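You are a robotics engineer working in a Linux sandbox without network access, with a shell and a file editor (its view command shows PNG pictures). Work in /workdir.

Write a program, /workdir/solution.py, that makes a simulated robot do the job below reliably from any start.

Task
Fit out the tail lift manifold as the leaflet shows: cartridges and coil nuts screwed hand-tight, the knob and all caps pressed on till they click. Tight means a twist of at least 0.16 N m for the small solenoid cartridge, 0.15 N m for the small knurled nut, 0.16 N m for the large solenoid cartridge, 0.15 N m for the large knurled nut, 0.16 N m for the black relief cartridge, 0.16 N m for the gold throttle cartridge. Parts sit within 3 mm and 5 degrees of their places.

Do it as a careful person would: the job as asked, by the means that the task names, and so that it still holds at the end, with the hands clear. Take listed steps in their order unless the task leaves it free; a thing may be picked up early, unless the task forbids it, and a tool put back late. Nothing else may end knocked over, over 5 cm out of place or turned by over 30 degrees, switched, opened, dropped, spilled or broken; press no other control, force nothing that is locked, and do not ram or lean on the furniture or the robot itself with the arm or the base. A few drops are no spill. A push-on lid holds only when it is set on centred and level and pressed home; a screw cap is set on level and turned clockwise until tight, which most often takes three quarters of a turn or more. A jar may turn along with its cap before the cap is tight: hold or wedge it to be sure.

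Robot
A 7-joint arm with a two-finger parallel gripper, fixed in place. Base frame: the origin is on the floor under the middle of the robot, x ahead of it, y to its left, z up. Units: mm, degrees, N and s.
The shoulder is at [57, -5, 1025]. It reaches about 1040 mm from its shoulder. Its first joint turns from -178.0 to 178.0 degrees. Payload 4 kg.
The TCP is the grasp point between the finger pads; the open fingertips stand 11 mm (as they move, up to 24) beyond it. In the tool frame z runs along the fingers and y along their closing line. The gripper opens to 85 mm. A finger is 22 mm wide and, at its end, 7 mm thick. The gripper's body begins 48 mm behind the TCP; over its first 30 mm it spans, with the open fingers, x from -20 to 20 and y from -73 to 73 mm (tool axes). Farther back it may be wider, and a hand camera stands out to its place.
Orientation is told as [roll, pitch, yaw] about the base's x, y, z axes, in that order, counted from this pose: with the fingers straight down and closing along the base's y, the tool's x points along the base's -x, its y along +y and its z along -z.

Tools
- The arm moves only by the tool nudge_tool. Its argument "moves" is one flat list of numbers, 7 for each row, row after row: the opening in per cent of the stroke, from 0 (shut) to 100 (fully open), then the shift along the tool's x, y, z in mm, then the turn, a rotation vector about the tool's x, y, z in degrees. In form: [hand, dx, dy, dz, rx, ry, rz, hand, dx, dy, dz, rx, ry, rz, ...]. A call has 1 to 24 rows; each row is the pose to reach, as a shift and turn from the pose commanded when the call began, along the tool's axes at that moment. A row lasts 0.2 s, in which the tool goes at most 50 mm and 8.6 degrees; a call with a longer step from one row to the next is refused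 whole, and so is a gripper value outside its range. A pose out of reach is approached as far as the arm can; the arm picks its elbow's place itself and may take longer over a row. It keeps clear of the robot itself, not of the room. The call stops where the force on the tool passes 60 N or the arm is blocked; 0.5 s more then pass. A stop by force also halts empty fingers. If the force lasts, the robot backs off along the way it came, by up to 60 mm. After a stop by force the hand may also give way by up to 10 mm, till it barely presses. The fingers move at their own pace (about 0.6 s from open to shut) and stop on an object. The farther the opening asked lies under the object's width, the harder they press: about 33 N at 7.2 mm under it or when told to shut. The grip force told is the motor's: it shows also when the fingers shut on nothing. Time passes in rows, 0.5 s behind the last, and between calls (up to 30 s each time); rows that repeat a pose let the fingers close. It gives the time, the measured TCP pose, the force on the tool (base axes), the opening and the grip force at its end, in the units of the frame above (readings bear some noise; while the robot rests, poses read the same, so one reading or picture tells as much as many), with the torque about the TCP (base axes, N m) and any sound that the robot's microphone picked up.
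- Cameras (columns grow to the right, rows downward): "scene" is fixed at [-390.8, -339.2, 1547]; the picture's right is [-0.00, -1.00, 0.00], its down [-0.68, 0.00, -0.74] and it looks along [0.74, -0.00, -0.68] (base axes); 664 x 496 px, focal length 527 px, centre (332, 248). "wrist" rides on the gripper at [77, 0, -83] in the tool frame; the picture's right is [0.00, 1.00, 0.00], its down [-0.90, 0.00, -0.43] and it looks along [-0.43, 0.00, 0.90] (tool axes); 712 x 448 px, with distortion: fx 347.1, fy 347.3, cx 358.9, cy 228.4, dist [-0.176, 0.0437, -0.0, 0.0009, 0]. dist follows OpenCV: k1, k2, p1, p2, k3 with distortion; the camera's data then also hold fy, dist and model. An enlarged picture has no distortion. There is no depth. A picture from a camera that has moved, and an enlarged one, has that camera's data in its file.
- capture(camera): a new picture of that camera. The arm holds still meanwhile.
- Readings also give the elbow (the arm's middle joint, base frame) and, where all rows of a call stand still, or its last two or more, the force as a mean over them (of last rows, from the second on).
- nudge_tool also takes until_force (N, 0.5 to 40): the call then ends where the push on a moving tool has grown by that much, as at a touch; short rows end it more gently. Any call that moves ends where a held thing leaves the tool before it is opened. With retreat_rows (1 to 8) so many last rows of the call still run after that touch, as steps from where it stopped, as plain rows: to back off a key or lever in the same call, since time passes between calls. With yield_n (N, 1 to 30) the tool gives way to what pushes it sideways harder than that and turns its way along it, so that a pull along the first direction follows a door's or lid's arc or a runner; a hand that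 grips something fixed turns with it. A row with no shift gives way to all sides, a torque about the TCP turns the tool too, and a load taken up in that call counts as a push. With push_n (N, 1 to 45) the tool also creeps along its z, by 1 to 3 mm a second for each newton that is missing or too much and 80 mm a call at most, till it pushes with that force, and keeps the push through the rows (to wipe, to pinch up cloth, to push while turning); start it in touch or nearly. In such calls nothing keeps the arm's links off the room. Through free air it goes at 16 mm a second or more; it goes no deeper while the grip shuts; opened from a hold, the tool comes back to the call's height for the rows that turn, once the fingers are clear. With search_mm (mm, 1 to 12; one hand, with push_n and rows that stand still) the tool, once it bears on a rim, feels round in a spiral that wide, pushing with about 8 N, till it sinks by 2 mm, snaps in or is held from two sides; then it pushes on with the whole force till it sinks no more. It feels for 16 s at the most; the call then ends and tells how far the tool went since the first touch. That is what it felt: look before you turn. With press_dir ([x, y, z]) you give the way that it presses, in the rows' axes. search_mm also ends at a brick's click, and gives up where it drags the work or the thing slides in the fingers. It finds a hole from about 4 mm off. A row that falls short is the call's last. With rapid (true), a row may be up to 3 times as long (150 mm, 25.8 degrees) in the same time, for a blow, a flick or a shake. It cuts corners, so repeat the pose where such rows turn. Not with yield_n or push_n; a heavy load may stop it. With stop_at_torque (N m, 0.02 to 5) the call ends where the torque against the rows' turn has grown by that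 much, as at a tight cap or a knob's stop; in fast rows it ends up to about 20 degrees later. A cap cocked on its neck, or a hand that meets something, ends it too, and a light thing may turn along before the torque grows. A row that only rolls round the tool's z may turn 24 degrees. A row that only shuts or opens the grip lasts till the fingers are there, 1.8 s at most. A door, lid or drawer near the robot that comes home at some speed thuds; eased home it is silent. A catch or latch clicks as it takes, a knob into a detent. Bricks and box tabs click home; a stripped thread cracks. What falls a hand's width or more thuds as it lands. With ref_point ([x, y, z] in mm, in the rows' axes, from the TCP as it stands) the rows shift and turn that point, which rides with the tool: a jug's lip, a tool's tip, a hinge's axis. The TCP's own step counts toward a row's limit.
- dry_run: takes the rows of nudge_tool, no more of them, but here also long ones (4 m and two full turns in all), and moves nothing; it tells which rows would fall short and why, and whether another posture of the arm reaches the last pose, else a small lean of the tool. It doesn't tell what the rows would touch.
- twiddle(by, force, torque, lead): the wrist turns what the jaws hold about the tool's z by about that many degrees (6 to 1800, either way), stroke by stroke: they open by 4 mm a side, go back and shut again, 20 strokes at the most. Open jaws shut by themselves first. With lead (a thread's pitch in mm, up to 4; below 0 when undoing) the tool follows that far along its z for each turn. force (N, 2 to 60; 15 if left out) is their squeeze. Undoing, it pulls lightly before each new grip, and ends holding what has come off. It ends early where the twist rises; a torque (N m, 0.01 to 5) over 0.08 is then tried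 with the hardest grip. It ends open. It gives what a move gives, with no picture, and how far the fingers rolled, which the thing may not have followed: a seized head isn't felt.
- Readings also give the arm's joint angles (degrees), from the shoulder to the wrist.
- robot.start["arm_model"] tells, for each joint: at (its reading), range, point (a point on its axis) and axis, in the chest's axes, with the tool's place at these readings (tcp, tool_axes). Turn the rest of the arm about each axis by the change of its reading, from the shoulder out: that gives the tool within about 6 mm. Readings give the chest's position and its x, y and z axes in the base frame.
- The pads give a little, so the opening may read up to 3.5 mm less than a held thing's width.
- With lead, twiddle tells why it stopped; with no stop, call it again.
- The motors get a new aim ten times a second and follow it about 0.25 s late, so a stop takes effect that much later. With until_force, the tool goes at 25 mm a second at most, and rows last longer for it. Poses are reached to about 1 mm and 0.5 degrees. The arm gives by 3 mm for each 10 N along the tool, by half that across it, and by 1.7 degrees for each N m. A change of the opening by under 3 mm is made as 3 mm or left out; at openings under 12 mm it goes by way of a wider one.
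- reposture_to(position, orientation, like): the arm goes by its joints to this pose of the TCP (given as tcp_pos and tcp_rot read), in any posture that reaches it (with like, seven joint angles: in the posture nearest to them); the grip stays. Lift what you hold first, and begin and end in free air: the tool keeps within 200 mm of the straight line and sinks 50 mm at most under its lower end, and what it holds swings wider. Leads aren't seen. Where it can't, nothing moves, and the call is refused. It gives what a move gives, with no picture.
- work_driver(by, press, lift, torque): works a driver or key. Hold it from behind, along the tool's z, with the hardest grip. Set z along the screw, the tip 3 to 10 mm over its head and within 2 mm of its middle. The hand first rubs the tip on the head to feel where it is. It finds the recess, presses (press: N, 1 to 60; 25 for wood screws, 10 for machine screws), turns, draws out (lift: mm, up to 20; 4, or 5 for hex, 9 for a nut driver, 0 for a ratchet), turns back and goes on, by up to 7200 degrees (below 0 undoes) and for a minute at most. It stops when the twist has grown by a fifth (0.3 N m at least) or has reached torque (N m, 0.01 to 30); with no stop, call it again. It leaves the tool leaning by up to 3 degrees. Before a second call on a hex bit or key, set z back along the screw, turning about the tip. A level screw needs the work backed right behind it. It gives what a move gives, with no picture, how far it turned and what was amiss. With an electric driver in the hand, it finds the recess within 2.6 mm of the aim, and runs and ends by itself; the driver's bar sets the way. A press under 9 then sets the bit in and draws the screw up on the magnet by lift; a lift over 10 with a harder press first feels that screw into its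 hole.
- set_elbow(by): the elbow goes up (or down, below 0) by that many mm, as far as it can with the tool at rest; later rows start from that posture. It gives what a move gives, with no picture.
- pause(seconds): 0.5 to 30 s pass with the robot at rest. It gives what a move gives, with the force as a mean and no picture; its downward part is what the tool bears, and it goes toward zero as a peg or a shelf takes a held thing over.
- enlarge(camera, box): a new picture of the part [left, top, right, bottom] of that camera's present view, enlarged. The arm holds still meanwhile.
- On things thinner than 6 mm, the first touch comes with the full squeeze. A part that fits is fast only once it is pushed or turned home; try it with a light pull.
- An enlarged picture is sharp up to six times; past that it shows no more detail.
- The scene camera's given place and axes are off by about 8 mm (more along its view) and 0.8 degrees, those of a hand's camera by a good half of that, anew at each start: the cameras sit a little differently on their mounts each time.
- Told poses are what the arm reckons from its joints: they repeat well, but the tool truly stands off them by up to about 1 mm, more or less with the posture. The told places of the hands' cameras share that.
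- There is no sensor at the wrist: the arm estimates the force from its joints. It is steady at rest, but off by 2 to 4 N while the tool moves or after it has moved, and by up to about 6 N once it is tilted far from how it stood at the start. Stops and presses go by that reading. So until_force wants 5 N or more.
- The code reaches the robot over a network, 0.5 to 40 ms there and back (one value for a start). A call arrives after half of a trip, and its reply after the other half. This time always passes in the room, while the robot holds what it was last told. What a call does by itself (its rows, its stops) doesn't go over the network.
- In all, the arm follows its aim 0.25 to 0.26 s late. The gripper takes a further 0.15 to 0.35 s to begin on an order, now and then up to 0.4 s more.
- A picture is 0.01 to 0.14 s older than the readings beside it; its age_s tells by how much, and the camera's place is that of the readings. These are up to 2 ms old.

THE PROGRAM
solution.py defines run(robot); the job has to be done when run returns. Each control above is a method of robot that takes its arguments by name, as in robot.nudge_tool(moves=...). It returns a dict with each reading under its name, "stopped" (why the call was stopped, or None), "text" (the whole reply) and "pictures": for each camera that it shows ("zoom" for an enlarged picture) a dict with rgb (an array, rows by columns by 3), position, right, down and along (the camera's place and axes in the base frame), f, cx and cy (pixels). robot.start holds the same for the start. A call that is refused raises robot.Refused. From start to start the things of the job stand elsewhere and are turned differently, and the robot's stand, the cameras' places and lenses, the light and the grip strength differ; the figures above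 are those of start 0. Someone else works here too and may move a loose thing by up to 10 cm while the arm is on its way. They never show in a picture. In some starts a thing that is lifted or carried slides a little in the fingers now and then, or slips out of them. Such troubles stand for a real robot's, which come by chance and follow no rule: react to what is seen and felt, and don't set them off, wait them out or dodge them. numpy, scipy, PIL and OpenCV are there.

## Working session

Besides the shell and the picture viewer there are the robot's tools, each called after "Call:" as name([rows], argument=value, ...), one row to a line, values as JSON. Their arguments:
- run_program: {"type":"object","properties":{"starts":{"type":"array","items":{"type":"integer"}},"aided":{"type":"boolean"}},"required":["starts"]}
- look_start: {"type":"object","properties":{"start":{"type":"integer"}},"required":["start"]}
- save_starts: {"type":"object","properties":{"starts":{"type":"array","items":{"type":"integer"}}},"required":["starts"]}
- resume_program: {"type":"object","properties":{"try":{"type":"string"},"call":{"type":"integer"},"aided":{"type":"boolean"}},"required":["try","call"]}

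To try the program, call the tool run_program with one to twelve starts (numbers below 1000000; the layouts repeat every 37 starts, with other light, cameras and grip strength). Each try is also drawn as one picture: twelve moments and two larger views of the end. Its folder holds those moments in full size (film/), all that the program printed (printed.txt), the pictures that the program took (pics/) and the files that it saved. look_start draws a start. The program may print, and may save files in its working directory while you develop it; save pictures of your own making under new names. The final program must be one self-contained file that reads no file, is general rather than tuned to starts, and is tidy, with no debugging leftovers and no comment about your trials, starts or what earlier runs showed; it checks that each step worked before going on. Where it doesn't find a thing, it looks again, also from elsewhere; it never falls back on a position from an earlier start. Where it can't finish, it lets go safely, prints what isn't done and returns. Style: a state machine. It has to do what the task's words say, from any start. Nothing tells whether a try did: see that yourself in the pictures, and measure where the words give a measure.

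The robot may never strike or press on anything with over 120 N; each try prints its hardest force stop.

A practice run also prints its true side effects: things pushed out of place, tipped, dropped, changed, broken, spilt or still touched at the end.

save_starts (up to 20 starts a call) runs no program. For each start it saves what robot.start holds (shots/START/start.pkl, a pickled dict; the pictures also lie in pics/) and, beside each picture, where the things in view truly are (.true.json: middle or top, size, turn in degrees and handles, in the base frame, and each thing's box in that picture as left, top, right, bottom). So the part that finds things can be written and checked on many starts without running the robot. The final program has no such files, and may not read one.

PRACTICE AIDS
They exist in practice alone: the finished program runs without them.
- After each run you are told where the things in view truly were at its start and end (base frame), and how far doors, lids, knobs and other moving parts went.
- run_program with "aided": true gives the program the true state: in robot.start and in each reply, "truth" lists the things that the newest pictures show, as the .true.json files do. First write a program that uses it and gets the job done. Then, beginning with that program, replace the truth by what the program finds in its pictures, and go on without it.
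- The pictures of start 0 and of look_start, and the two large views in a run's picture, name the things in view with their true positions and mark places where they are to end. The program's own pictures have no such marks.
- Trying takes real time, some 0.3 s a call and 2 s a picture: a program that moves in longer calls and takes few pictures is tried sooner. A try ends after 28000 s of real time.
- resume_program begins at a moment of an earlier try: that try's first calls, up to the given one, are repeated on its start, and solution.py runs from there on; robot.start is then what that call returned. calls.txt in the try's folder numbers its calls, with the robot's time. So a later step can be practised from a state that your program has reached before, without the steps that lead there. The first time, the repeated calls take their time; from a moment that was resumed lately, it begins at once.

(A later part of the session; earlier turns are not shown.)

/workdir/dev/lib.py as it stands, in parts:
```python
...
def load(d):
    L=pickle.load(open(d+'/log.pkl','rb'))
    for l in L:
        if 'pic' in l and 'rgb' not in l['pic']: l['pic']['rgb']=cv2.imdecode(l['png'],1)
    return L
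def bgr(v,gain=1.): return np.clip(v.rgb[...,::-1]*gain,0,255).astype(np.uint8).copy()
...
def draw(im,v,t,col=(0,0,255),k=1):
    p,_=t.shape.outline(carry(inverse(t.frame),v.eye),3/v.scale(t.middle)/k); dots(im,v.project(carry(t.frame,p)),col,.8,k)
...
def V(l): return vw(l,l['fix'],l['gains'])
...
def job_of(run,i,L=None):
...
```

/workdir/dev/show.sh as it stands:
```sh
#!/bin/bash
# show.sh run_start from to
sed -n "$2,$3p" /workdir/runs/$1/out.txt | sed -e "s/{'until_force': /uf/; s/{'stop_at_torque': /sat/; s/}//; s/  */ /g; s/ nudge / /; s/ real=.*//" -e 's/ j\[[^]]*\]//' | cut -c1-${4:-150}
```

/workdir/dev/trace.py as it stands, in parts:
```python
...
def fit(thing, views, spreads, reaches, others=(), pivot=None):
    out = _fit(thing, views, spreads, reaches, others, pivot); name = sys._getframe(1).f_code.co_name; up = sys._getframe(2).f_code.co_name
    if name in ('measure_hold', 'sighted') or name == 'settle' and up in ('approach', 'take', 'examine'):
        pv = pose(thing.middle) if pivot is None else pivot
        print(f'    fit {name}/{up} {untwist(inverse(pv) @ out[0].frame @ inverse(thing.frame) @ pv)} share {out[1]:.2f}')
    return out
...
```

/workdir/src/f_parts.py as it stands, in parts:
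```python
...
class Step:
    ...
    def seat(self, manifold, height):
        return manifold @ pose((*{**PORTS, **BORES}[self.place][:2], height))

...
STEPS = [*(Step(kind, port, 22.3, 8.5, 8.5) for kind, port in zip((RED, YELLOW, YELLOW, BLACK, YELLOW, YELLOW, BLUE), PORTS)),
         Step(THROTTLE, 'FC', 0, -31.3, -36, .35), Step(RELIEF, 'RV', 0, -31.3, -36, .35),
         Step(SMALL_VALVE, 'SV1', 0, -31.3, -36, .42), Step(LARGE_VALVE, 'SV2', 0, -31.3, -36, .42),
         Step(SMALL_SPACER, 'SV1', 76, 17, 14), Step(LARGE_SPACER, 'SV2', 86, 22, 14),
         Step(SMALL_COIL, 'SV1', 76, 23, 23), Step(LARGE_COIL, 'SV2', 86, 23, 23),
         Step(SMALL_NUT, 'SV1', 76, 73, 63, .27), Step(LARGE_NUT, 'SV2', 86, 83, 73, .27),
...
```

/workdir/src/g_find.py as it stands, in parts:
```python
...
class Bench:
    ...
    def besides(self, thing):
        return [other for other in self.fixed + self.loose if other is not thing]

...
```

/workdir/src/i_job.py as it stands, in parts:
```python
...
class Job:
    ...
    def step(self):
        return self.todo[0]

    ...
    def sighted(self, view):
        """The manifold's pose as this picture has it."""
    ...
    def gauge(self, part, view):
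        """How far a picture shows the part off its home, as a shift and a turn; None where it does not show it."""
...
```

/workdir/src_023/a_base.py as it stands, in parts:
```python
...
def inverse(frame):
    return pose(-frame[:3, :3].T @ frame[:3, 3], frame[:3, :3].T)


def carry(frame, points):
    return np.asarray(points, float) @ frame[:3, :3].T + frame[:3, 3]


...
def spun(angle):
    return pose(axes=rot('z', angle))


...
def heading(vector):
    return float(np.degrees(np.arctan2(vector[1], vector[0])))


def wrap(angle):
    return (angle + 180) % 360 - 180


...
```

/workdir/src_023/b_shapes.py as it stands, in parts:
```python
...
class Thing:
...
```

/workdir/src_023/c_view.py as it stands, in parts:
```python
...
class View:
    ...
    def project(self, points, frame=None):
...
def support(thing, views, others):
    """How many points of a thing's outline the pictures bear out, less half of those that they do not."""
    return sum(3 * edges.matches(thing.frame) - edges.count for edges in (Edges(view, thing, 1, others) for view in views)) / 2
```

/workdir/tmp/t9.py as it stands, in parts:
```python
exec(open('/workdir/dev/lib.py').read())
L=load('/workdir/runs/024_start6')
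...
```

```bash
cd /workdir && dev/show.sh 024_start22 440 500 170; dev/show.sh 024_start6 735 800 170
```

```text
 pic 70
 gauge [ 0.24 0.58 0.26 1.06 -0. ] proof True 
CHOOSE large valve coil at SV2 t=739
INSPECT large valve coil at SV2 t=739
 c307 740s n1 p[-34.74 24.8 128.6 ] w85.1 F[ 1.1 0.7 -2.5] T0.04 
 c308 742s n7 p[-38.97 9.95 134. ] w85.1 F[ 1. -0.7 -1.8] T0.02 
 c309 743s pause n0 p[-38.9 10.02 133.8 ] w85.1 F[ 1. -0.8 -1.7] T0.01 
 pic 71
 fit sighted/gauge [ 0.57 0.17 0.14 -0.02 0.03 -0.03] share 0.89
 pic 72
 gauge [-0.01 0.1 1. 0.05 -7.6 ] proof True [(-7, 0)]
ALIGN large valve coil at SV2 t=743
 c312 745s n6 p[-35.31 25.79 122.6 ] w75.2 F[-0.1 1.2 -0.7] T0.05 
 c313 746s pause n0 p[-35.31 25.79 123.1 ] w75.2 F[ 0. 1. -1.] T0.03 
 pic 73
 fit sighted/straddle [0.01 0.27 0.06 0.03 0.02 0.04] share 0.92
 c315 747s n1 p[-35.31 25.79 123.1 ] w54.3 F[ 0. 1.1 -1. ] T0.03 
 c316 748s n3 p[-35.24 25.44 99.5 ] w54.3 F[-0.4 -0.7 0.3] T0.08 
 c317 750s n7 uf8 p[-34.95 25.3 81.7 ] w54.3 F[ 0.8 -0.1 -0.2] T0.03 
 c318 752s n1 p[-35.8 25.58 82.1 ] w46.0 F[ 0.3 2.7 -0.6] T0.02 
 c319 755s n9 sat0.25 p[-35.73 25.79 82.1 ] w46.0 F[-0.5 1.1 -1. ] T-0.11 STOP 8: the torque grew by the amount asked 
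 c320 757s n1 p[-35.66 25.86 82.1 ] w54.3 F[-0.8 0.9 -1. ] T-0.1 
 c321 758s n6 p[-35.45 25.65 129.3 ] w54.3 F[ 0.4 0.3 -2.6] T0.03 
INSPECT large valve coil at SV2 t=758
 c322 760s n1 p[-35.45 25.65 129.3 ] w85.1 F[ 0. -0.1 -1.7] T0.09 
 c323 761s n6 p[-40.38 9.81 135.1 ] w85.1 F[ 0.3 -1.3 -1.1] T0.0 
 c324 762s pause n0 p[-40.31 9.88 134.9 ] w85.1 F[ 0.3 -1.2 -1. ] T0.01 
 pic 74
 fit sighted/gauge [ 0.57 -0.04 0.35 -0.03 0.02 -0.04] share 0.90
 pic 75
 gauge [0.1 0.14 0.89 0.22 0.37] proof False [(-1, 0)]
CHOOSE large knurled nut at SV2 t=762
INSPECT large knurled nut at SV2 t=762
 c327 764s n1 p[-40.31 9.88 135. ] w85.1 F[ 0.3 -1.3 -1.1] T0.01 
 pic 76
 fit sighted/gauge [ 0.51 -0.03 0.36 -0.03 0.02 -0.03] share 0.89
 pic 77
 gauge [ 0.33 0.16 -0.1 0.48 -0. ] proof False 
 c330 769s n24 p[-45.77 -47.69 137.5 ] w85.1 F[ 1.4 -0.2 -2.8] T0.14 
 c331 773s n14 p[ -0.95 -37.18 132.7 ] w85.1 F[ 0.9 -2. -1.3] T0.3 
 c332 774s pause n0 p[ -0.95 -37.04 133.2 ] w85.1 F[ 0.9 -1.9 -1.2] T0.29 
 pic 78
 fit sighted/gauge [-0.01 0.59 0.1 0.01 -0.01 -0.06] share 0.65
 pic 79
 gauge None proof False 
large knurled nut at SV2: the large knurled nut is not on its place
RECOVER large knurled nut at SV2 t=774
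 c335 775s n4 p[ -0.88 -37.25 163.2 ] w85.1 F[ 0. -2.1 -1.8] T0.22 
CHOOSE large knurled nut at SV2 t=775
SEEK large knurled nut at SV2 t=775
 c336 776s n1 p[ -0.88 -37.25 162.9 ] w85.1 F[ 0. -2.1 -1.8] T0.22 
 c337 778s set_e n0 {'by': 300 p[ -1.09 -37.04 162.9 ] w85.1 F[ 1.2 -0.8 -1.8] T0.04 
 c338 783s n24 p[ 8.99 -76.2 106. ] w85.1 F[ 0.9 0.5 -0.7] T-0.03 
 c339 786s n11 p[ 25.54 -6.11 153.5 ] w85.1 F[ 1.3 -0.3 -1.1] T-0.04 
 c340 787s pause n0 p[ 25.54 -6.25 153.4 ] w85.1 F[ 1.1 -0.2 -1.1] T-0.04 
 pic 80
 c342 788s n6 p[-104.92 -8.71 154.2 ] w85.1 F[ 0.7 0. -0.9] T0.0 
 c343 790s pause n0 p[-105.13 -8.78 153.7 ] w85.1 F[ 0.9 -0.1 -0.8] T0.03 
 pic 81
 c345 793s n10 p[-420.15 -4.92 223.7 ] w85.1 F[-1.2 -1.2 -1.1] T-0.01 
 c346 794s pause n0 p[-419.8 -4.85 224. ] w85.1 F[-1. -1.3 -1. ] T-0.01 
 c478 995s n6 p[-34.29 25.71 128.8 ] w40.2 F[-0.3 1.1 -0.5] T0.02 
INSPECT large knurled nut at SV2 t=995
 c479 997s n1 p[-34.29 25.71 128.8 ] w85.0 F[ 0. 1.4 -0.3] T0.01 
 pic 115
 fit sighted/gauge [ 0.11 0.12 0. 0.03 0.05 -0. ] share 0.95
 pic 116
 gauge [0.09 0.36 0.03 1.01 0. ] proof True 
CHOOSE large valve coil at SV2 t=997
INSPECT large valve coil at SV2 t=997
 c482 998s n1 p[-34.29 25.71 128.8 ] w85.0 F[-0.1 1.2 -0.3] T0.02 
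 c483 1000s n9 p[-36.26 10.15 134.3 ] w85.0 F[-0.7 -0.2 -0.3] T0.08 
 c484 1001s pause n0 p[-36.11 10.15 134.1 ] w85.0 F[-0.7 -0.3 0.1] T0.09 
 pic 117
 fit sighted/gauge [-0.13 0.31 0.39 -0.05 0.02 -0.03] share 0.93
 pic 118
 gauge [ 0.38 0.44 0.73 0.54 -9.46] proof True [(-9, 0)]
ALIGN large valve coil at SV2 t=1001
 c487 1004s n6 p[-34.85 25.42 122.2 ] w75.3 F[-0.2 0.8 1. ] T0.13 
 c488 1005s pause n0 p[-34.99 25.42 122.5 ] w75.3 F[-0.1 0.7 1.1] T0.13 
 pic 119
 fit sighted/straddle [ 0.1 0.32 -0.35 0.02 0.02 -0.01] share 0.93
 c490 1006s n1 p[-34.99 25.42 122.5 ] w54.2 F[-0.3 1.2 1.1] T0.14 
 c491 1007s n3 p[-35.49 25.78 99.4 ] w54.2 F[-1.2 0.4 0.8] T0.25 
 c492 1009s n8 uf8 p[-34.43 25.85 81.3 ] w54.2 F[-0.4 -1. 1. ] T0.21 
 c493 1010s n1 p[-34.07 25.92 81.7 ] w45.2 F[-2.6 -0.2 0.8] T0.21 
 c494 1013s n11 sat0.25 p[-34.07 25.92 81.7 ] w45.2 F[-1.1 -0.4 0.5] T0.09 STOP 5: the torque grew by the amount asked 
 c495 1014s n1 p[-34.15 25.99 81.7 ] w55.4 F[-0.3 -0.6 0.5] T0.11 
 c496 1016s n6 p[-34. 25.99 128.9 ] w55.4 F[-0.4 0.1 -0.8] T0.01 
INSPECT large valve coil at SV2 t=1016
 c497 1017s n1 p[-34. 25.99 128.9 ] w85.0 F[-0.2 0. -0.8] T0.02 
 c498 1019s n6 p[-36.82 9.72 135.5 ] w85.0 F[-0.1 1.2 0. ] T0.12 
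 c499 1020s pause n0 p[-36.75 9.79 135.2 ] w85.0 F[-0.1 0.8 -0.1] T0.14 
 pic 120
 fit sighted/gauge [ 0.01 0.31 0.16 -0.06 0.03 -0.03] share 0.94
 pic 121
 gauge [ 0.28 0.52 0.85 0.36 -0.51] proof False [(-5, 0)]
CHOOSE large knurled nut at SV2 t=1020
INSPECT large knurled nut at SV2 t=1020
 c502 1021s n1 p[-36.75 9.79 135.3 ] w85.0 F[-0.3 1. 0.1] T0.15 
 pic 122
 fit sighted/gauge [ 0.02 0.34 0.18 -0.06 0.03 -0.03] share 0.94
 pic 123
 gauge [ 0.38 -0.04 0.49 1.05 0. ] proof False 
 c505 1026s n17 p[-35.46 -22.87 154.4 ] w85.0 F[ 0.6 -0.9 1.3] T0.16 
 c506 1026s pause n0 p[-35.17 -22.87 154.4 ] w85.0 F[ 0.9 -0.9 1.3] T0.17 
 pic 124
 fit sighted/gauge [ 0.76 0.27 0.75 0.01 -0. -0.03] share 0.93
 pic 125
 gauge [-0.07 -0.25 0.22 0.55 0. ] proof False 
TIGHTEN large knurled nut at SV2 t=1026
 c509 1028s set_e n0 {'by': 300 p[-35.17 -22.87 154.4 ] w85.0 F[ 0.9 -0.9 1.4] T0.14 
 c510 1033s n22 p[-34.92 26.06 124.1 ] w60.1 F[-0.7 0.5 -1.7] T0.14 
 c511 1034s pause n0 p[-34.92 25.92 124. ] w60.1 F[-0.8 0.6 -1.7] T0.16 
 pic 126
 fit sighted/straddle [0.16 0.11 0.02 0.01 0.05 0.02] share 0.94
 c513 1035s n1 p[-34.92 25.92 124. ] w40.2 F[-0.8 0.5 -1.8] T0.16 
 c514 1036s n2 p[-34.43 25. 115.4 ] w40.2 F[-1.1 -0.3 -0.5] T0.28 
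 c515 1038s n7 uf8 p[-34.71 25.56 99.3 ] w40.2 F[-1. 0.1 1.3] T0.34 
 c516 1039s n1 p[-34. 26.13 99.6 ] w30.0 F[-0.8 -2.5 0. ] T0.25 
 c517 1040s n24 sat0.27 p[-33.86 25.99 99.6 ] w29.6 F[-1.1 -0.7 0.1] T0.18 STOP 3: the torque grew by the amount asked 
 c518 1041s n1 p[-33.93 25.92 99.5 ] w39.8 F[-0.7 0.4 0.3] T0.18 
 c519 1042s n1 p[-33.93 25.92 99.4 ] w39.8 F[-0.5 -0.2 -0.1] T0.29 
 c520 1042s n1 p[-34.71 25.14 99.7 ] w39.8 F[-0.9 -0.3 -0.7] T0.28 
 c521 1044s n1 p[-34.22 25.78 100. ] w29.2 F[-0.5 -2.4 -1. ] T0.29 
 c522 1044s n24 sat0.27 p[-33.93 25.64 100. ] w28.9 F[-1.7 -0.1 -0.4] T0.29 STOP 2: the torque grew by the amount asked 
 c523 1046s n1 p[-34. 25.56 99.9 ] w40.2 F[-0.9 0.4 -0.7] T0.25 
```

```bash
cd /workdir && export OMP_NUM_THREADS=1 OPENBLAS_NUM_THREADS=1 && T=1 W=712 C=2 G=1.5 python dev/pics.py tmp/a.png 024_start6:118,121 024_start22:78,79 && grep -n -E 'verdict' runs/024_start6/out.txt runs/024_start19/out.txt | grep coil; python - <<'E'
import pickle
L=pickle.load(open('/workdir/runs/024_start6/log.pkl','rb'))
for i in range(115,len(L)):
    print(i,L[i]['tag'],L[i]['zoom'] is not None,[(t['yaw'],t['centre']) for t in L[i]['truth'] or [] if t['name']=='large valve coil'])
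E
```

```text
118 large knurled nut belief [564.98  38.12 755.35] [([390.0, -368.0, 888.0], 22.0, 0)]
121 large knurled nut belief [564.98  38.12 755.35] [([390.0, -368.0, 888.0], 25.0, 0)]
78 large knurled nut belief [ 141.14 -606.7   747.61] [([354.0, -404.0, 888.0], -46.0, 0)]
79 large knurled nut belief [ 141.14 -606.7   747.61] [([354.0, -404.0, 888.0], -46.0, 0)]
runs/024_start6/out.txt:832:  verdict small coil spacer at SV1 [-219.4  -115.82  -82.5 ] 0 0.0 40.0
runs/024_start6/out.txt:833:  verdict large coil spacer at SV2 [1.14 1.05 0.5 ] 0 0.0 20.0
runs/024_start6/out.txt:834:  verdict small valve coil at SV1 [-165.65 -148.1   -91.  ] 0 -180.0 45.0
runs/024_start6/out.txt:835:  verdict large valve coil at SV2 [1.84 0.56 0.  ] 0 -5.0 -140.0
runs/024_start19/out.txt:788:  verdict small coil spacer at SV1 [  41.16 -178.68  -82.5 ] 0 -0.0 179.0
runs/024_start19/out.txt:789:  verdict large coil spacer at SV2 [-2.06 -0.64  0.5 ] 0 0.0 4.0
runs/024_start19/out.txt:790:  verdict small valve coil at SV1 [-215.92 -119.45  -91.  ] 0 4.1 -86.0
runs/024_start19/out.txt:791:  verdict large valve coil at SV2 [-1.07 -1.08  0.  ] 0 -2.9 -93.0
115 inspect False [(-144.0, [393.0, -373.0, 856.0])]
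116 inspect True [(-144.0, [393.0, -373.0, 856.0])]
117 inspect False [(-144.0, [393.0, -373.0, 856.0])]
118 inspect True [(-144.0, [393.0, -373.0, 856.0])]
119 align False [(-144.0, [393.0, -373.0, 856.0])]
120 inspect False [(-140.0, [393.0, -373.0, 856.0])]
121 inspect True [(-140.0, [393.0, -373.0, 856.0])]
122 inspect False [(-140.0, [393.0, -373.0, 856.0])]
123 inspect True [(-140.0, [393.0, -373.0, 856.0])]
124 inspect False [(-140.0, [393.0, -373.0, 856.0])]
125 inspect True [(-140.0, [393.0, -373.0, 856.0])]
126 tighten False [(-140.0, [393.0, -373.0, 856.0])]
127 inspect False [(-140.0, [393.0, -373.0, 856.0])]
128 inspect True [(-140.0, [393.0, -373.0, 856.0])]
129 verdict False [(-140.0, [393.0, -373.0, 856.0])]
130 verdict False [(-140.0, [393.0, -373.0, 856.0])]
131 verdict False [(-140.0, [393.0, -373.0, 856.0])]
```

View /workdir/tmp/a.png

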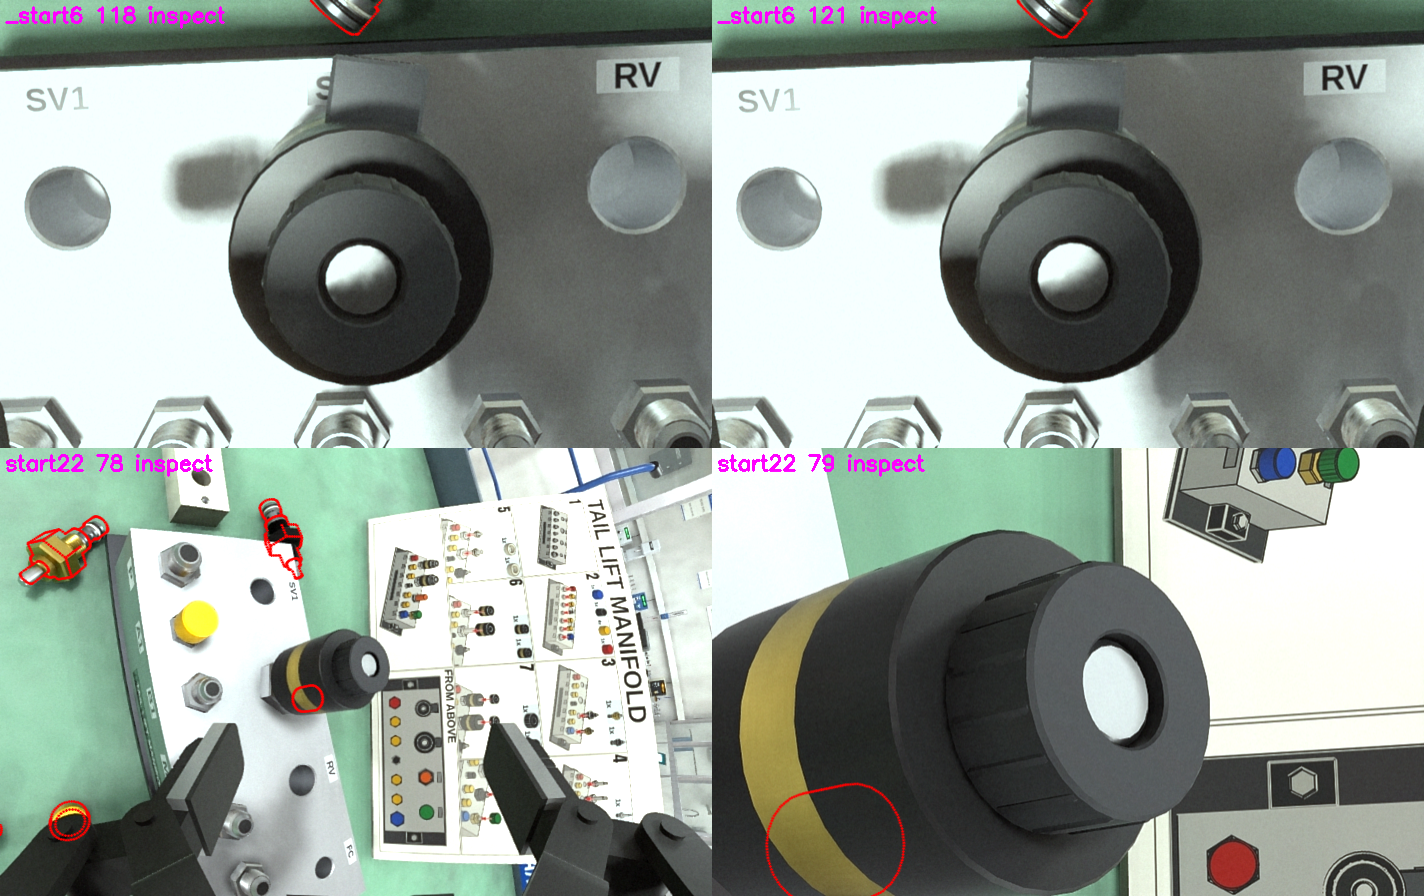

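```bash
cd /workdir && export OMP_NUM_THREADS=1 OPENBLAS_NUM_THREADS=1 && cat > tmp/t10.py <<'E'
exec(open('/workdir/dev/lib.py').read())
ims=[]
for run in sorted(glob.glob('/workdir/runs/024_start*')):
    L=load(run); name=run.split('/')[-1]
    for i,l in enumerate(L):
        if l['tag']=='inspect' and l['zoom'] and STEPS[l['step']].kind.family=='coil':
            J=job_of(name,i,L); step=STEPS[l['step']]; part=J.bench.fitted[step]; close=V(l)
            J.close_up=lambda *a: close; J.held=False
            view=V(L[i-1]); home=step.seat(J.sighted(view),step.home)
            part.frame=step.seat(J.manifold,step.home)
            off=J.gauge(part,view); tr=[wrap(t['yaw']-heading(J.manifold[:3,0])) for t in l['truth'] if t['name']==step.kind.name]
            print(name,i,step.kind.name,off,tr)
            if off is None: continue
            seen=Thing(part.shape,home@inverse(step.seat(J.manifold,step.home))@part.frame,part.kind)
            others=J.bench.besides(part)
            print('   ',[int(support(Thing(part.shape,seen.frame@spun(tr[0]-off[4]+d),part.kind),[close],others)) for d in range(-8,9)])
            t=Thing(part.shape,seen.frame@spun(tr[0]-off[4]),part.kind)
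            im=bgr(close,1.5); draw(im,close,t)
            c=close.project(carry(t.frame,(0,step.kind.girth-8,step.kind.length/2+8))).astype(int); c=np.clip(c,(110,80),(712-110,448-80))
            im=cv2.resize(im[c[1]-80:c[1]+80,c[0]-110:c[0]+110],None,fx=1.8,fy=1.8); cv2.putText(im,f'{name[4:]} {i} {off[4]:.1f} {tr[0]:.0f}',(5,22),0,.7,(255,0,255),2); ims.append(im)
while len(ims)%4: ims.append(ims[0]*0)
cv2.imwrite('tmp/a.png',np.vstack([np.hstack(ims[i:i+4]) for i in range(0,len(ims),4)]))
E
python tmp/t10.py
```

```text
024_start19 125 large valve coil [ 0.29  0.25  1.14  0.3  -8.18] [-7.928379173318092]
    [90, 102, 106, 97, 95, 117, 108, 122, 122, 115, 117, 106, 103, 92, 99, 98, 94]
024_start19 128 large valve coil [ 0.43  0.48  1.93  0.14 -0.38] [-2.928379173318092]
    [84, 89, 87, 89, 94, 100, 100, 113, 126, 123, 135, 133, 119, 120, 113, 107, 103]
024_start2 93 small valve coil [ 0.04  0.12  1.3   0.24 -7.09] [-7.027532074050782]
    [54, 62, 67, 69, 77, 88, 84, 89, 107, 102, 78, 75, 78, 69, 56, 59, 57]
024_start2 96 small valve coil [ 0.11  0.17  1.36  0.3  -3.42] [-3.0275320740507823]
    [65, 69, 76, 71, 68, 80, 74, 101, 95, 79, 68, 68, 63, 57, 59, 51, 57]
024_start20 93 large valve coil [ 0.04  0.59  0.86  0.38 -3.1 ] [-2.9908681944011732]
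    [94, 94, 95, 100, 101, 110, 106, 127, 130, 111, 109, 109, 103, 98, 94, 94, 91]
024_start22 72 large valve coil [-0.01  0.1   1.    0.05 -7.6 ] [-6.94385685629922]
    [88, 94, 96, 93, 94, 103, 104, 119, 116, 119, 117, 108, 109, 106, 97, 93, 93]
024_start22 75 large valve coil [0.1  0.14 0.89 0.22 0.37] [-0.9438568562992202]
    [97, 102, 97, 97, 98, 104, 112, 104, 126, 118, 115, 114, 103, 102, 104, 100, 103]
024_start6 118 large valve coil [ 0.38  0.44  0.73  0.54 -9.46] [-8.961101726680369]
    [70, 72, 69, 66, 69, 87, 79, 101, 110, 83, 93, 85, 80, 80, 73, 84, 79]
024_start6 121 large valve coil [ 0.28  0.52  0.85  0.36 -0.51] [-4.9611017266803685]
    [71, 69, 72, 68, 66, 89, 82, 97, 95, 93, 99, 103, 103, 96, 93, 93, 93]
```

View /workdir/tmp/a.png

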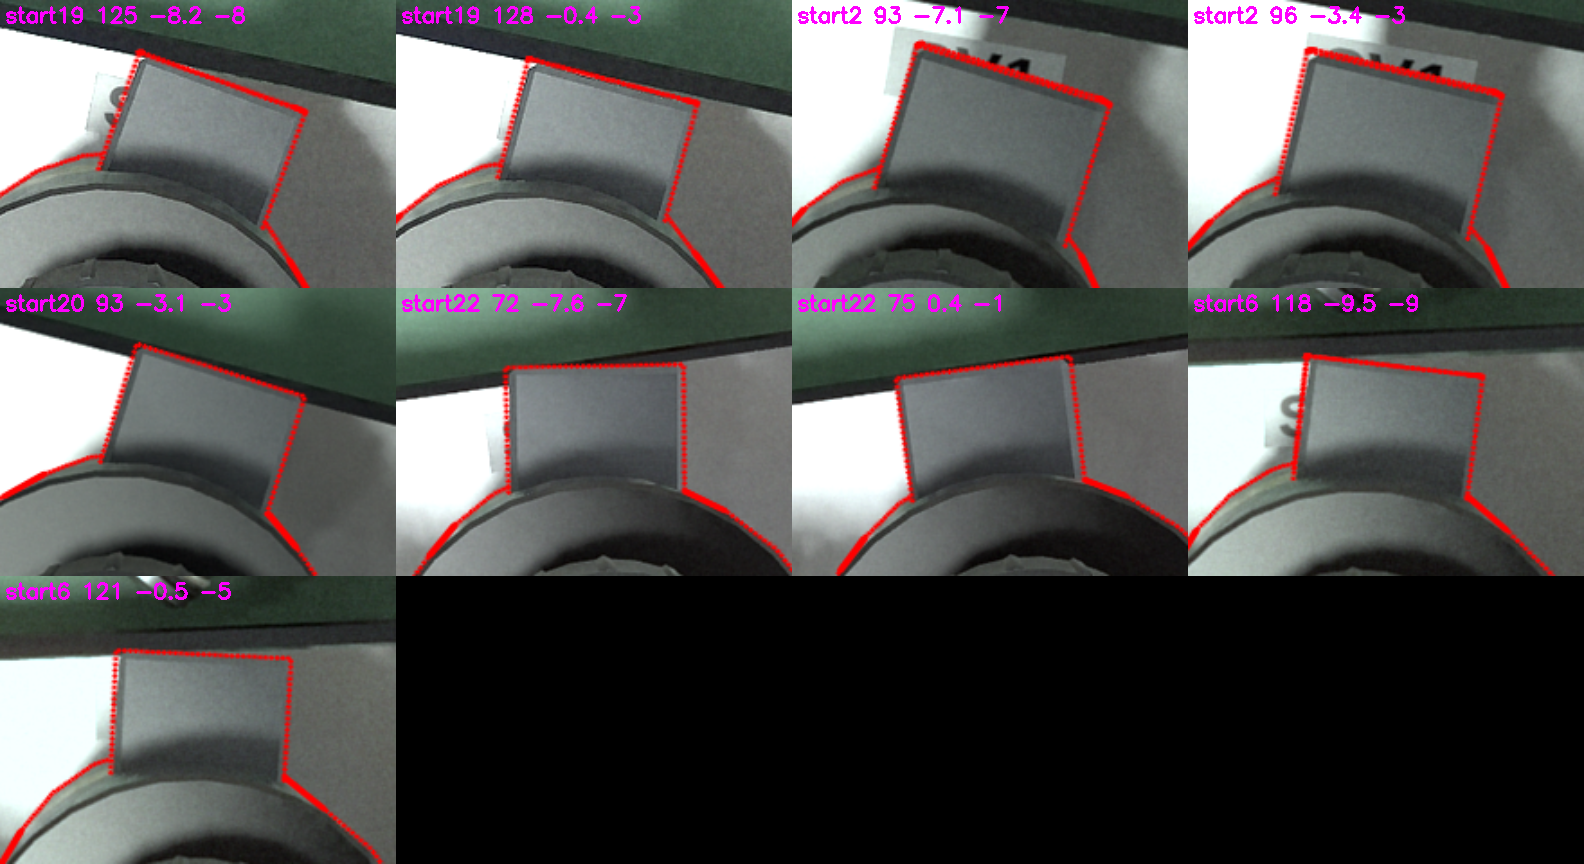

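```bash
cd /workdir && export OMP_NUM_THREADS=1 OPENBLAS_NUM_THREADS=1 && cat > tmp/t10.py <<'E'
exec(open('/workdir/dev/lib.py').read())
for run in sorted(glob.glob('/workdir/runs/024_start*')):
    L=load(run); name=run.split('/')[-1]
    for i,l in enumerate(L):
        if l['tag']=='inspect' and l['zoom'] and STEPS[l['step']].kind.family=='coil':
            J=job_of(name,i,L); step=STEPS[l['step']]; part=J.bench.fitted[step]; close=V(l)
            J.close_up=lambda *a: close; J.held=False
            view=V(L[i-1]); home=step.seat(J.sighted(view),step.home)
            part.frame=step.seat(J.manifold,step.home)
            off=J.gauge(part,view); tr=[wrap(t['yaw']-heading(J.manifold[:3,0])) for t in l['truth'] if t['name']==step.kind.name]
            seen=Thing(part.shape,home@inverse(step.seat(J.manifold,step.home))@part.frame,part.kind)
            others=J.bench.besides(part); out=[]
            for reaches in ((2.5,1.5),(3,3),(2.5,2,2),(4,3,2)):
              for d in (0,-4,4):
                t=Thing(part.shape,seen.frame@spun(d),part.kind)
                t,_=fit(t,[close],(0,0,0,0,0,5),reaches,others,t.frame); out.append(heading((inverse(home)@t.frame)[:3,0])-tr[0])
            print(name,i,round(off[4]-tr[0],1),np.round(out,1))
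E
python tmp/t10.py
```

```text
024_start19 125 -0.3 [-0.4 -1.9  2.  -0.3 -0.6  1.8 -0.3 -1.5  1.6 -0.3 -0.4  1.4]
024_start19 128 2.5 [ 1.7 -0.2  3.5  1.7 -0.3  2.7  1.6 -0.3  2.6  1.7 -0.3  2. ]
024_start2 93 -0.1 [ 0.2 -0.   0.3  0.2  0.1  0.3  0.1  0.1  0.2  0.1  0.1  0.2]
024_start2 96 -0.4 [-0.4 -0.5 -0.2 -0.4 -0.5 -0.3 -0.4 -0.4 -0.4 -0.4 -0.4 -0.4]
024_start20 93 -0.1 [-0.2 -0.3  1.  -0.2 -0.3  0.5 -0.2 -0.2 -0.2 -0.2 -0.2 -0.2]
024_start22 72 -0.7 [-0.3 -0.9  1.2 -0.3 -0.5  1.2 -0.3 -0.3  1.1 -0.3 -0.3  1.1]
024_start22 75 1.3 [0.4 0.3 3.9 0.4 0.3 2.3 0.3 0.3 2.  0.3 0.3 2. ]
024_start6 118 -0.5 [-0.7 -1.9  3.5 -0.6 -1.7  4.  -0.7 -0.7  4.  -0.7 -0.7  4.1]
024_start6 121 4.4 [ 4.  -0.4  7.7  4.1 -0.5  7.4  4.  -0.4  7.   4.  -0.4  6.4]
```

```bash
cd /workdir && dev/show.sh 024_start18 55 100 170; echo ...; dev/show.sh 024_start18 440 560 170
```

```text
 c48 106s n24 p[446.59 1.78 64.5 ] w67.2 F[ 0.8 -0.1 0.6] T-0.07 
 c49 108s n4 p[474.16 -11.8 28. ] w67.2 F[-0.3 -1.3 1.5] T0.01 
 c50 108s pause n0 p[474.16 -11.8 28.4 ] w67.2 F[-0.4 -1.3 1.5] T0.01 
 pic 15
 pic 16
 fit settle/approach [0.11 0.13 0.14 0. 0. 0. ] share 1.00
TAKE yellow port cap at A1 t=108
 c53 111s n1 p[474.09 -11.87 28.3 ] w37.3 F[-0.4 -1.3 1.5] T0.02 
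 c54 112s n4 p[472.96 -11.73 -0.6 ] w37.3 F[-1.7 -1.4 1.7] T0.0 
 c55 114s n7 uf8 p[474.38 -11.87 -33.9 ] w37.3 F[ 0. -0.8 1.7] T0.04 
 pic 17
 fit settle/take [-0.34 -0.3 -0.07 0. 0. 0. ] share 0.49
 c57 116s n3 uf7 p[474.45 -11.94 -37.1 ] w37.3 F[-0.3 -0.7 2.2] T-0.15 
 c58 117s n1 p[474.02 -11.66 -36.8 ] w21.2 F[-0.2 -1.5 2.1] T-0.12 
 c59 118s n2 uf20 p[473.74 -11.94 -28.4 ] w21.2 F[-0.3 -1.4 -0.1] T-0.11 
 c60 119s n2 p[473.24 -11.73 -11.3 ] w21.2 F[ 0.1 -0.6 0. ] T-0.04 
CARRY_OVER yellow port cap at A1 t=119
 lane (42, 62) 0.1s
 c61 124s n21 p[311.46 -24.02 -5.7 ] w21.2 F[ 0.1 -1.4 2.5] T-0.19 
 c62 125s pause n0 p[311.53 -23.95 -5.8 ] w21.2 F[ 0.1 -1.4 2.5] T-0.19 
 pic 18
 pic 19
 fit measure_hold/carry_over [ 0.75 -0.66 -0.39 0. -3.4 0. ] share 0.53
 fit measure_hold/carry_over [ 0.06 -0. -0.06 0. 0.04 0.01] share 0.54
 fit measure_hold/carry_over [ 1.25 -0.63 -0.88 0.09 -0.3 0.04] share 0.53
 fit measure_hold/carry_over [-0.08 -0.03 0.09 0.09 0.19 0.05] share 0.53
 fit measure_hold/carry_over [ 3.31 -0.62 -2.99 0.1 -2.65 0.07] share 0.54
 fit measure_hold/carry_over [-0.08 0.02 0.1 0.05 0.12 0.04] share 0.48
 fit measure_hold/carry_over [ 1.23 -0.65 -0.87 0.08 -10.22 0.03] share 0.54
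 fit measure_hold/carry_over [-0.08 -0.01 0.09 0.09 0.13 0.06] share 0.53
 fit measure_hold/carry_over [ 0.78 -0.65 -0.66 0. -2.78 -0. ] share 0.53
 fit measure_hold/carry_over [-0.02 -0.01 0.02 0. -0.08 0. ] share 0.53
 fit measure_hold/carry_over [-4.87 -0.85 2.82 0.01 -7.14 -0. ] share 0.53
 fit measure_hold/carry_over [ 0.16 -0.04 -0.21 -0.12 1.05 -0.04] share 0.59
 fit measure_hold/carry_over [ 1.63 -0.59 -1.88 0.01 0.93 0.01] share 0.42
 fit measure_hold/carry_over [-0.19 -0.06 0.3 0.03 0.38 0.04] share 0.44
 fit measure_hold/carry_over [-6.64 -0.73 3.24 0.09 -7.48 0.01] share 0.55
 fit measure_hold/carry_over [ 0.14 -0.08 -0.24 -0.05 -0.05 -0.01] share 0.64
CARRY_OVER yellow port cap at A1 t=125
yellow port cap at A1: the part cannot be set down as it is held
RECOVER yellow port cap at A1 t=125
UNLOAD yellow port cap at A1 t=125
CARRY_OVER yellow port cap at A1 t=125
 lane (22, 70) 0.0s
 c65 129s n13 p[321.85 -37.95 2.2 ] w21.2 F[ 0.2 -0.3 0.8] T-0.09 
 c66 130s pause n0 p[321.78 -37.88 2.3 ] w21.2 F[ 0.2 -0.5 0.9] T-0.09 
...
 c276 537s n1 p[-298.01 -160.36 29.4 ] w43.9 F[1.2 0.2 0.9] T0.02 
 c277 538s n4 p[-297.94 -160.57 -0.5 ] w43.9 F[ 1.9 -1.2 1.1] T-0.03 
 c278 540s n7 uf8 p[-297.87 -160.21 -34. ] w43.9 F[ 0.2 -0.9 2.5] T0.2 
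 pic 71
 fit settle/take [-0.45 -0.37 -0.14 0. 0. 0.02] share 1.00
 c280 541s n3 uf7 p[-298.44 -159.51 -35.8 ] w43.9 F[ 0.2 -0.2 1.7] T0.04 
 c281 543s n1 p[-298.44 -159.65 -35.8 ] w26.0 F[-0.1 -0.3 1.5] T0.07 
 c282 544s n2 uf20 p[-298.15 -159.65 -27.6 ] w26.0 F[ 1. -0.1 1.1] T0.03 
 c283 544s n2 p[-298.22 -160.14 -11.2 ] w26.0 F[ 1.4 -0.3 -0.1] T-0.01 
CARRY_OVER small knurled nut at SV1 t=544
 lane (30, 184) 0.5s
 c284 550s n24 p[-87.84 21.77 105.6 ] w26.0 F[1.5 0.7 0.4] T0.12 
 c285 551s n1 p[-88.05 21.56 105.5 ] w26.0 F[1.5 0.8 0.6] T0.13 
 c286 552s pause n0 p[-87.98 21.63 105.6 ] w26.0 F[1.5 0.8 0.6] T0.12 
 pic 72
 pic 73
 fit measure_hold/carry_over [-0.71 0.42 0.22 0.03 -1.59 -0.07] share 1.00
 fit measure_hold/carry_over [-0.18 0.02 0.27 0.01 -0.03 -0.03] share 1.00
 fit sighted/carry_over [-0. 0. 0. 0. 0. 0.] share 0.00
small knurled nut at SV1: the manifold is not to be seen where it stood
RECOVER small knurled nut at SV1 t=552
UNLOAD small knurled nut at SV1 t=552
CARRY_OVER small knurled nut at SV1 t=552
 lane (40, 188) 0.5s
 c289 558s n24 p[-306.71 -166.37 -1.7 ] w26.0 F[-0.1 -1. 1.6] T-0.04 
 c290 560s pause n0 p[-306.57 -166.37 -1.9 ] w26.0 F[-0.1 -1. 1.6] T-0.03 
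 pic 74
 pic 75
 fit measure_hold/carry_over [-0.6 -0.64 -0.51 -0.05 1.59 0.1 ] share 0.99
 fit measure_hold/carry_over [-0.05 -0.01 0.05 -0.02 0.05 0.04] share 0.98
PUT_ASIDE small knurled nut at SV1 t=560
 c293 562s n7 uf7 p[-304.16 -166.08 -28.7 ] w26.0 F[ 0.7 -0.9 1.4] T-0.05 
 c294 564s n15 uf6 p[-304.94 -165.87 -35.7 ] w26.0 F[-1.5 -0.9 2. ] T0.04 STOP 9: touch 
 c295 565s n1 p[-304.94 -165.87 -35.7 ] w38.0 F[-1.6 -1.1 1.6] T0.03 
 c296 567s n6 p[-304.66 -165.73 30.1 ] w38.0 F[-0.3 0. 0.3] T0.04 
CHOOSE small knurled nut at SV1 t=567
 plan small knurled nut at [-300. -160. -54.] tilt 90 tooltilt 45 phi 45 tip [-2.47 0. 1.53] w 28 open 44 cost 29.2 aside False
APPROACH small knurled nut at SV1 t=567
 c297 570s set_e n0 {'by': 300 p[-304.73 -165.66 30.3 ] w38.0 F[-0.3 -0.8 1. ] T0.02 
 c298 576s n24 p[-307.06 -168.7 40.4 ] w74.1 F[-0.4 -0.6 1.8] T0.19 
 c299 577s n2 p[-306.85 -168.06 26.3 ] w74.1 F[-0.5 -1. 2. ] T0.03 
 c300 578s pause n0 p[-306.99 -168.06 26.5 ] w74.1 F[-0.6 -0.9 1.9] T0.03 
 pic 76
 pic 77
 fit settle/approach [-0.1 -0.05 0. 0. -0. -0.22] share 0.89
TAKE small knurled nut at SV1 t=578
 c303 580s n1 p[-306.85 -168.06 26.4 ] w43.9 F[-0.4 -1. 2. ] T0.02 
 c304 581s n4 p[-306.99 -168.06 -4.6 ] w43.9 F[ 0.4 -1. 1.8] T0.09 
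 c305 583s n7 uf8 p[-307.21 -167.43 -37.4 ] w43.9 F[ 0.2 -1.6 2.1] T-0.07 
 pic 78
 fit settle/take [-0.29 0.06 -0.22 -0. 0. 0.95] share 0.89
 c307 585s n3 uf7 p[-307.42 -167.64 -40.6 ] w43.9 F[ 0.1 -1.8 2.7] T-0.01 
 c308 586s n1 p[-307.42 -167.64 -40.6 ] w26.0 F[ 0. -1.8 2.8] T0.04 
 c309 587s n2 uf20 p[-307.28 -167.5 -32. ] w26.0 F[-0.9 -0.5 0.7] T0.13 
 c310 588s n2 p[-307.14 -168.2 -15. ] w26.0 F[-0.7 -2. -0.2] T0.15 
CARRY_OVER small knurled nut at SV1 t=588
 lane (55, 187) 0.5s
 c311 594s n24 p[-119.38 11.45 118.4 ] w26.0 F[-1.1 -1.8 1.3] T0.22 
 c312 595s n3 p[-114.5 15.34 107.8 ] w26.0 F[-0.7 -2.4 1. ] T-0.05 
 c313 596s pause n0 p[-114.57 15.41 107.8 ] w26.0 F[-0.7 -2.4 1. ] T-0.05 
 pic 79
 pic 80
 fit measure_hold/carry_over [-0.01 -0.24 -0.24 -0.01 -0.76 -0. ] share 0.66
 fit measure_hold/carry_over [ 0.01 0. -0.06 0.01 -0.01 0. ] share 0.87
 fit sighted/carry_over [ 0.04 0.16 0.44 -0.01 0.01 0. ] share 0.89
SET_ON small knurled nut at SV1 t=596
 c316 597s n3 p[-114.78 15.62 98. ] w26.0 F[-0.4 -2.8 0.3] T-0.07 
 c317 599s n5 uf7 p[-114.29 16.12 89.3 ] w26.0 F[-0.1 -1.4 0.7] T0.07 
 c318 600s n1 p[-114.29 16.12 89.3 ] w38.0 F[ 0. -1.4 0.7] T0.06 
 c319 602s n6 p[-114.5 15.77 131.3 ] w38.0 F[ 0.3 -1.1 0.8] T-0.06 
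TRY_THREAD small knurled nut at SV1 t=602
 c320 603s n1 p[-114.57 15.84 131. ] w85.1 F[ 0.5 -1.5 0.5] T-0.05 
 pic 81
 fit sighted/gauge [ 0. 0.21 0.57 -0.01 0.03 0.01] share 0.91
 pic 82
 gauge [-0.34 -0. -0.53 0.3 -0. ] proof False 
TAKE_OFF small knurled nut at SV1 t=603
CHOOSE small knurled nut at SV1 t=603
MAKE_ROOM small knurled nut at SV1 t=603
 plan small knurled nut at [-105.35 25.53 69.97] tilt 180 tooltilt 30 phi 150 tip [-0.88 1.52 16.53] w 28 open 44 cost 25.4 aside True
APPROACH small knurled nut at SV1 t=603
 c323 608s n6 p[-110.61 16.83 147.6 ] w74.1 F[-0.4 -1.1 0.8] T0.13 
 c324 609s pause n0 p[-110.68 16.9 147.6 ] w74.1 F[-0.3 -1.1 0.8] T0.11 
 pic 83
 pic 84
 fit settle/approach [-0.06 0.1 0. 0. 0. 0. ] share 0.75
TAKE small knurled nut at SV1 t=609
 c327 612s n1 p[-110.68 16.9 147.6 ] w43.9 F[-0.4 -1.2 0.8] T0.13 
 c328 614s n4 p[-112.52 16.76 120.9 ] w43.9 F[-0.4 -0.3 0.6] T0.08 
 c329 616s n7 uf8 p[-110.89 16.54 88.1 ] w43.9 F[-0.6 -1.1 1.4] T0.15 
 pic 85
 fit settle/take [ 0.02 -0.07 -0.08 0. 0. 0. ] share 0.64
 c331 617s n3 uf7 p[-111.04 16.4 85.4 ] w43.9 F[-0.4 -1.1 1.8] T0.09 
 c332 618s n1 p[-110.97 16.33 85.6 ] w34.0 F[-1. -1. 2.4] T0.06 
 c333 619s n1 p[-110.97 16.33 85.6 ] w43.9 F[-0.6 -1. 1.8] T0.09 
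small knurled nut at SV1: the small knurled nut does not come up with the fingers
RECOVER small knurled nut at SV1 t=619
 c334 621s n4 p[-110.82 16.05 116.2 ] w43.9 F[ 0. -2. 0.5] T0.09 
CHOOSE small knurled nut at SV1 t=621
SEEK small knurled nut at SV1 t=621
 c335 622s n1 p[-110.97 16.47 115.2 ] w85.1 F[-0.3 -1.8 0.6] T0.17 
 c336 625s n9 p[-30.78 -7.44 155. ] w85.1 F[ 1. -0.7 -0.5] T0.02 
 c337 626s pause n0 p[-30.92 -7.44 155. ] w85.1 F[ 1. -0.7 -0.5] T0.02 
 pic 86
 c339 628s n6 p[-163.58 -5.16 153.8 ] w85.1 F[-0.2 -1.3 0.8] T-0.19 
 c340 629s pause n0 p[-163.36 -5.09 153.9 ] w85.1 F[-0.1 -1.4 0.9] T-0.19 
 pic 87
 c342 632s n9 p[-421.1 -3.86 223.2 ] w85.1 F[ 0.6 -1.4 0.9] T-0.09 
 c343 634s pause n0 p[-421.1 -4. 224.4] w85.1 F[ 0.6 -1.2 0.7] T-0.08 
 pic 88
 c345 636s n8 p[-220.57 -2.75 224.1 ] w85.1 F[ 1. -1.8 0.9] T0.04 
 c346 637s pause n0 p[-220.5 -2.82 224. ] w85.1 F[ 0.9 -1.9 1. ] T0.05 
 pic 89
 c348 639s n8 p[ -0.73 -3.41 224.4 ] w85.1 F[-0.3 -1.9 1. ] T0.18 
 c349 640s pause n0 p[ -1.08 -3.34 224.4 ] w85.1 F[-0.3 -1.8 0.9] T0.17 
 pic 90
 c351 642s n8 p[200.16 -3.07 223.7 ] w85.1 F[ 0.5 -0.3 0.5] T-0.06 
 c352 644s pause n0 p[199.66 -3. 223.6 ] w85.1 F[ 0.6 -0.2 0.5] T-0.06 
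 pic 91
 c354 646s n7 p[379.41 -3.16 223.8 ] w85.1 F[ 1.2 -0.9 0.9] T-0.02 
 c355 647s pause n0 p[378.92 -2.95 224.1 ] w85.1 F[ 1.1 -0.9 0.8] T-0.02 
```

```bash
cd /workdir && export OMP_NUM_THREADS=1 OPENBLAS_NUM_THREADS=1 && T=1 W=534 C=3 python dev/pics.py tmp/a.png 024_start18:17,19,72,84,85,86; grep -n -E '^[A-Z_]+ |plan|hollow|^[a-z]' runs/024_start18/out.txt | sed -n 1,22p | sed -e 's/ real=.*//' | cut -c1-190
```

```text
17 yellow port cap belief [  65.63 -635.53  748.78] [([65.0, -636.0, 748.0], 2.0, 0), ([333.0, -509.0, 748.0], 145.0, 0)]
19 yellow port cap belief [  65.63 -635.53  748.78] [([163.0, -501.0, 785.0], 102.0, 72), ([333.0, -509.0, 748.0], 145.0, 0)]
72 small knurled nut belief [524.16  20.27 753.99] [([512.0, -247.0, 906.0], 143.0, 180)]
84 small knurled nut belief [ 510.45 -247.88  878.07] [([510.0, -248.0, 879.0], 22.0, 180)]
85 small knurled nut belief [ 510.33 -247.26  882.55] [([510.0, -248.0, 879.0], 22.0, 180)]
86 small knurled nut belief [ 510.33 -247.26  882.55] [([510.0, -248.0, 879.0], 22.0, 180)]
1:LOCATE red port cap at P t=0
6:SURVEY red port cap at P t=11
51:CHOOSE yellow port cap at A1 t=71
52:MAKE_ROOM yellow port cap at A1 t=71
53:  plan yellow port cap at [484.26 -14.49 -59.39] tilt 180 tooltilt 30 phi 150 tip [ 1.52 -0.87  7.03] w 21 open 37 cost 29.5 aside True
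54:APPROACH yellow port cap at A1 t=71
61:TAKE yellow port cap at A1 t=108
71:CARRY_OVER yellow port cap at A1 t=119
93:CARRY_OVER yellow port cap at A1 t=125
94:yellow port cap at A1: the part cannot be set down as it is held
95:RECOVER yellow port cap at A1 t=125
96:UNLOAD yellow port cap at A1 t=125
97:CARRY_OVER yellow port cap at A1 t=125
119:PUT_ASIDE yellow port cap at A1 t=130
124:CHOOSE yellow port cap at A1 t=137
125:MAKE_ROOM yellow port cap at A1 t=137
126:  plan yellow port cap at [204.6   85.08 -59.43] tilt 180 tooltilt 30 phi 150 tip [-0.88  1.52  7.03] w 21 open 37 cost 29.7 aside True
127:APPROACH yellow port cap at A1 t=137
133:TAKE yellow port cap at A1 t=143
143:CARRY_OVER yellow port cap at A1 t=153
151:PUT_ASIDE yellow port cap at A1 t=158
156:CHOOSE yellow port cap at A1 t=165
```

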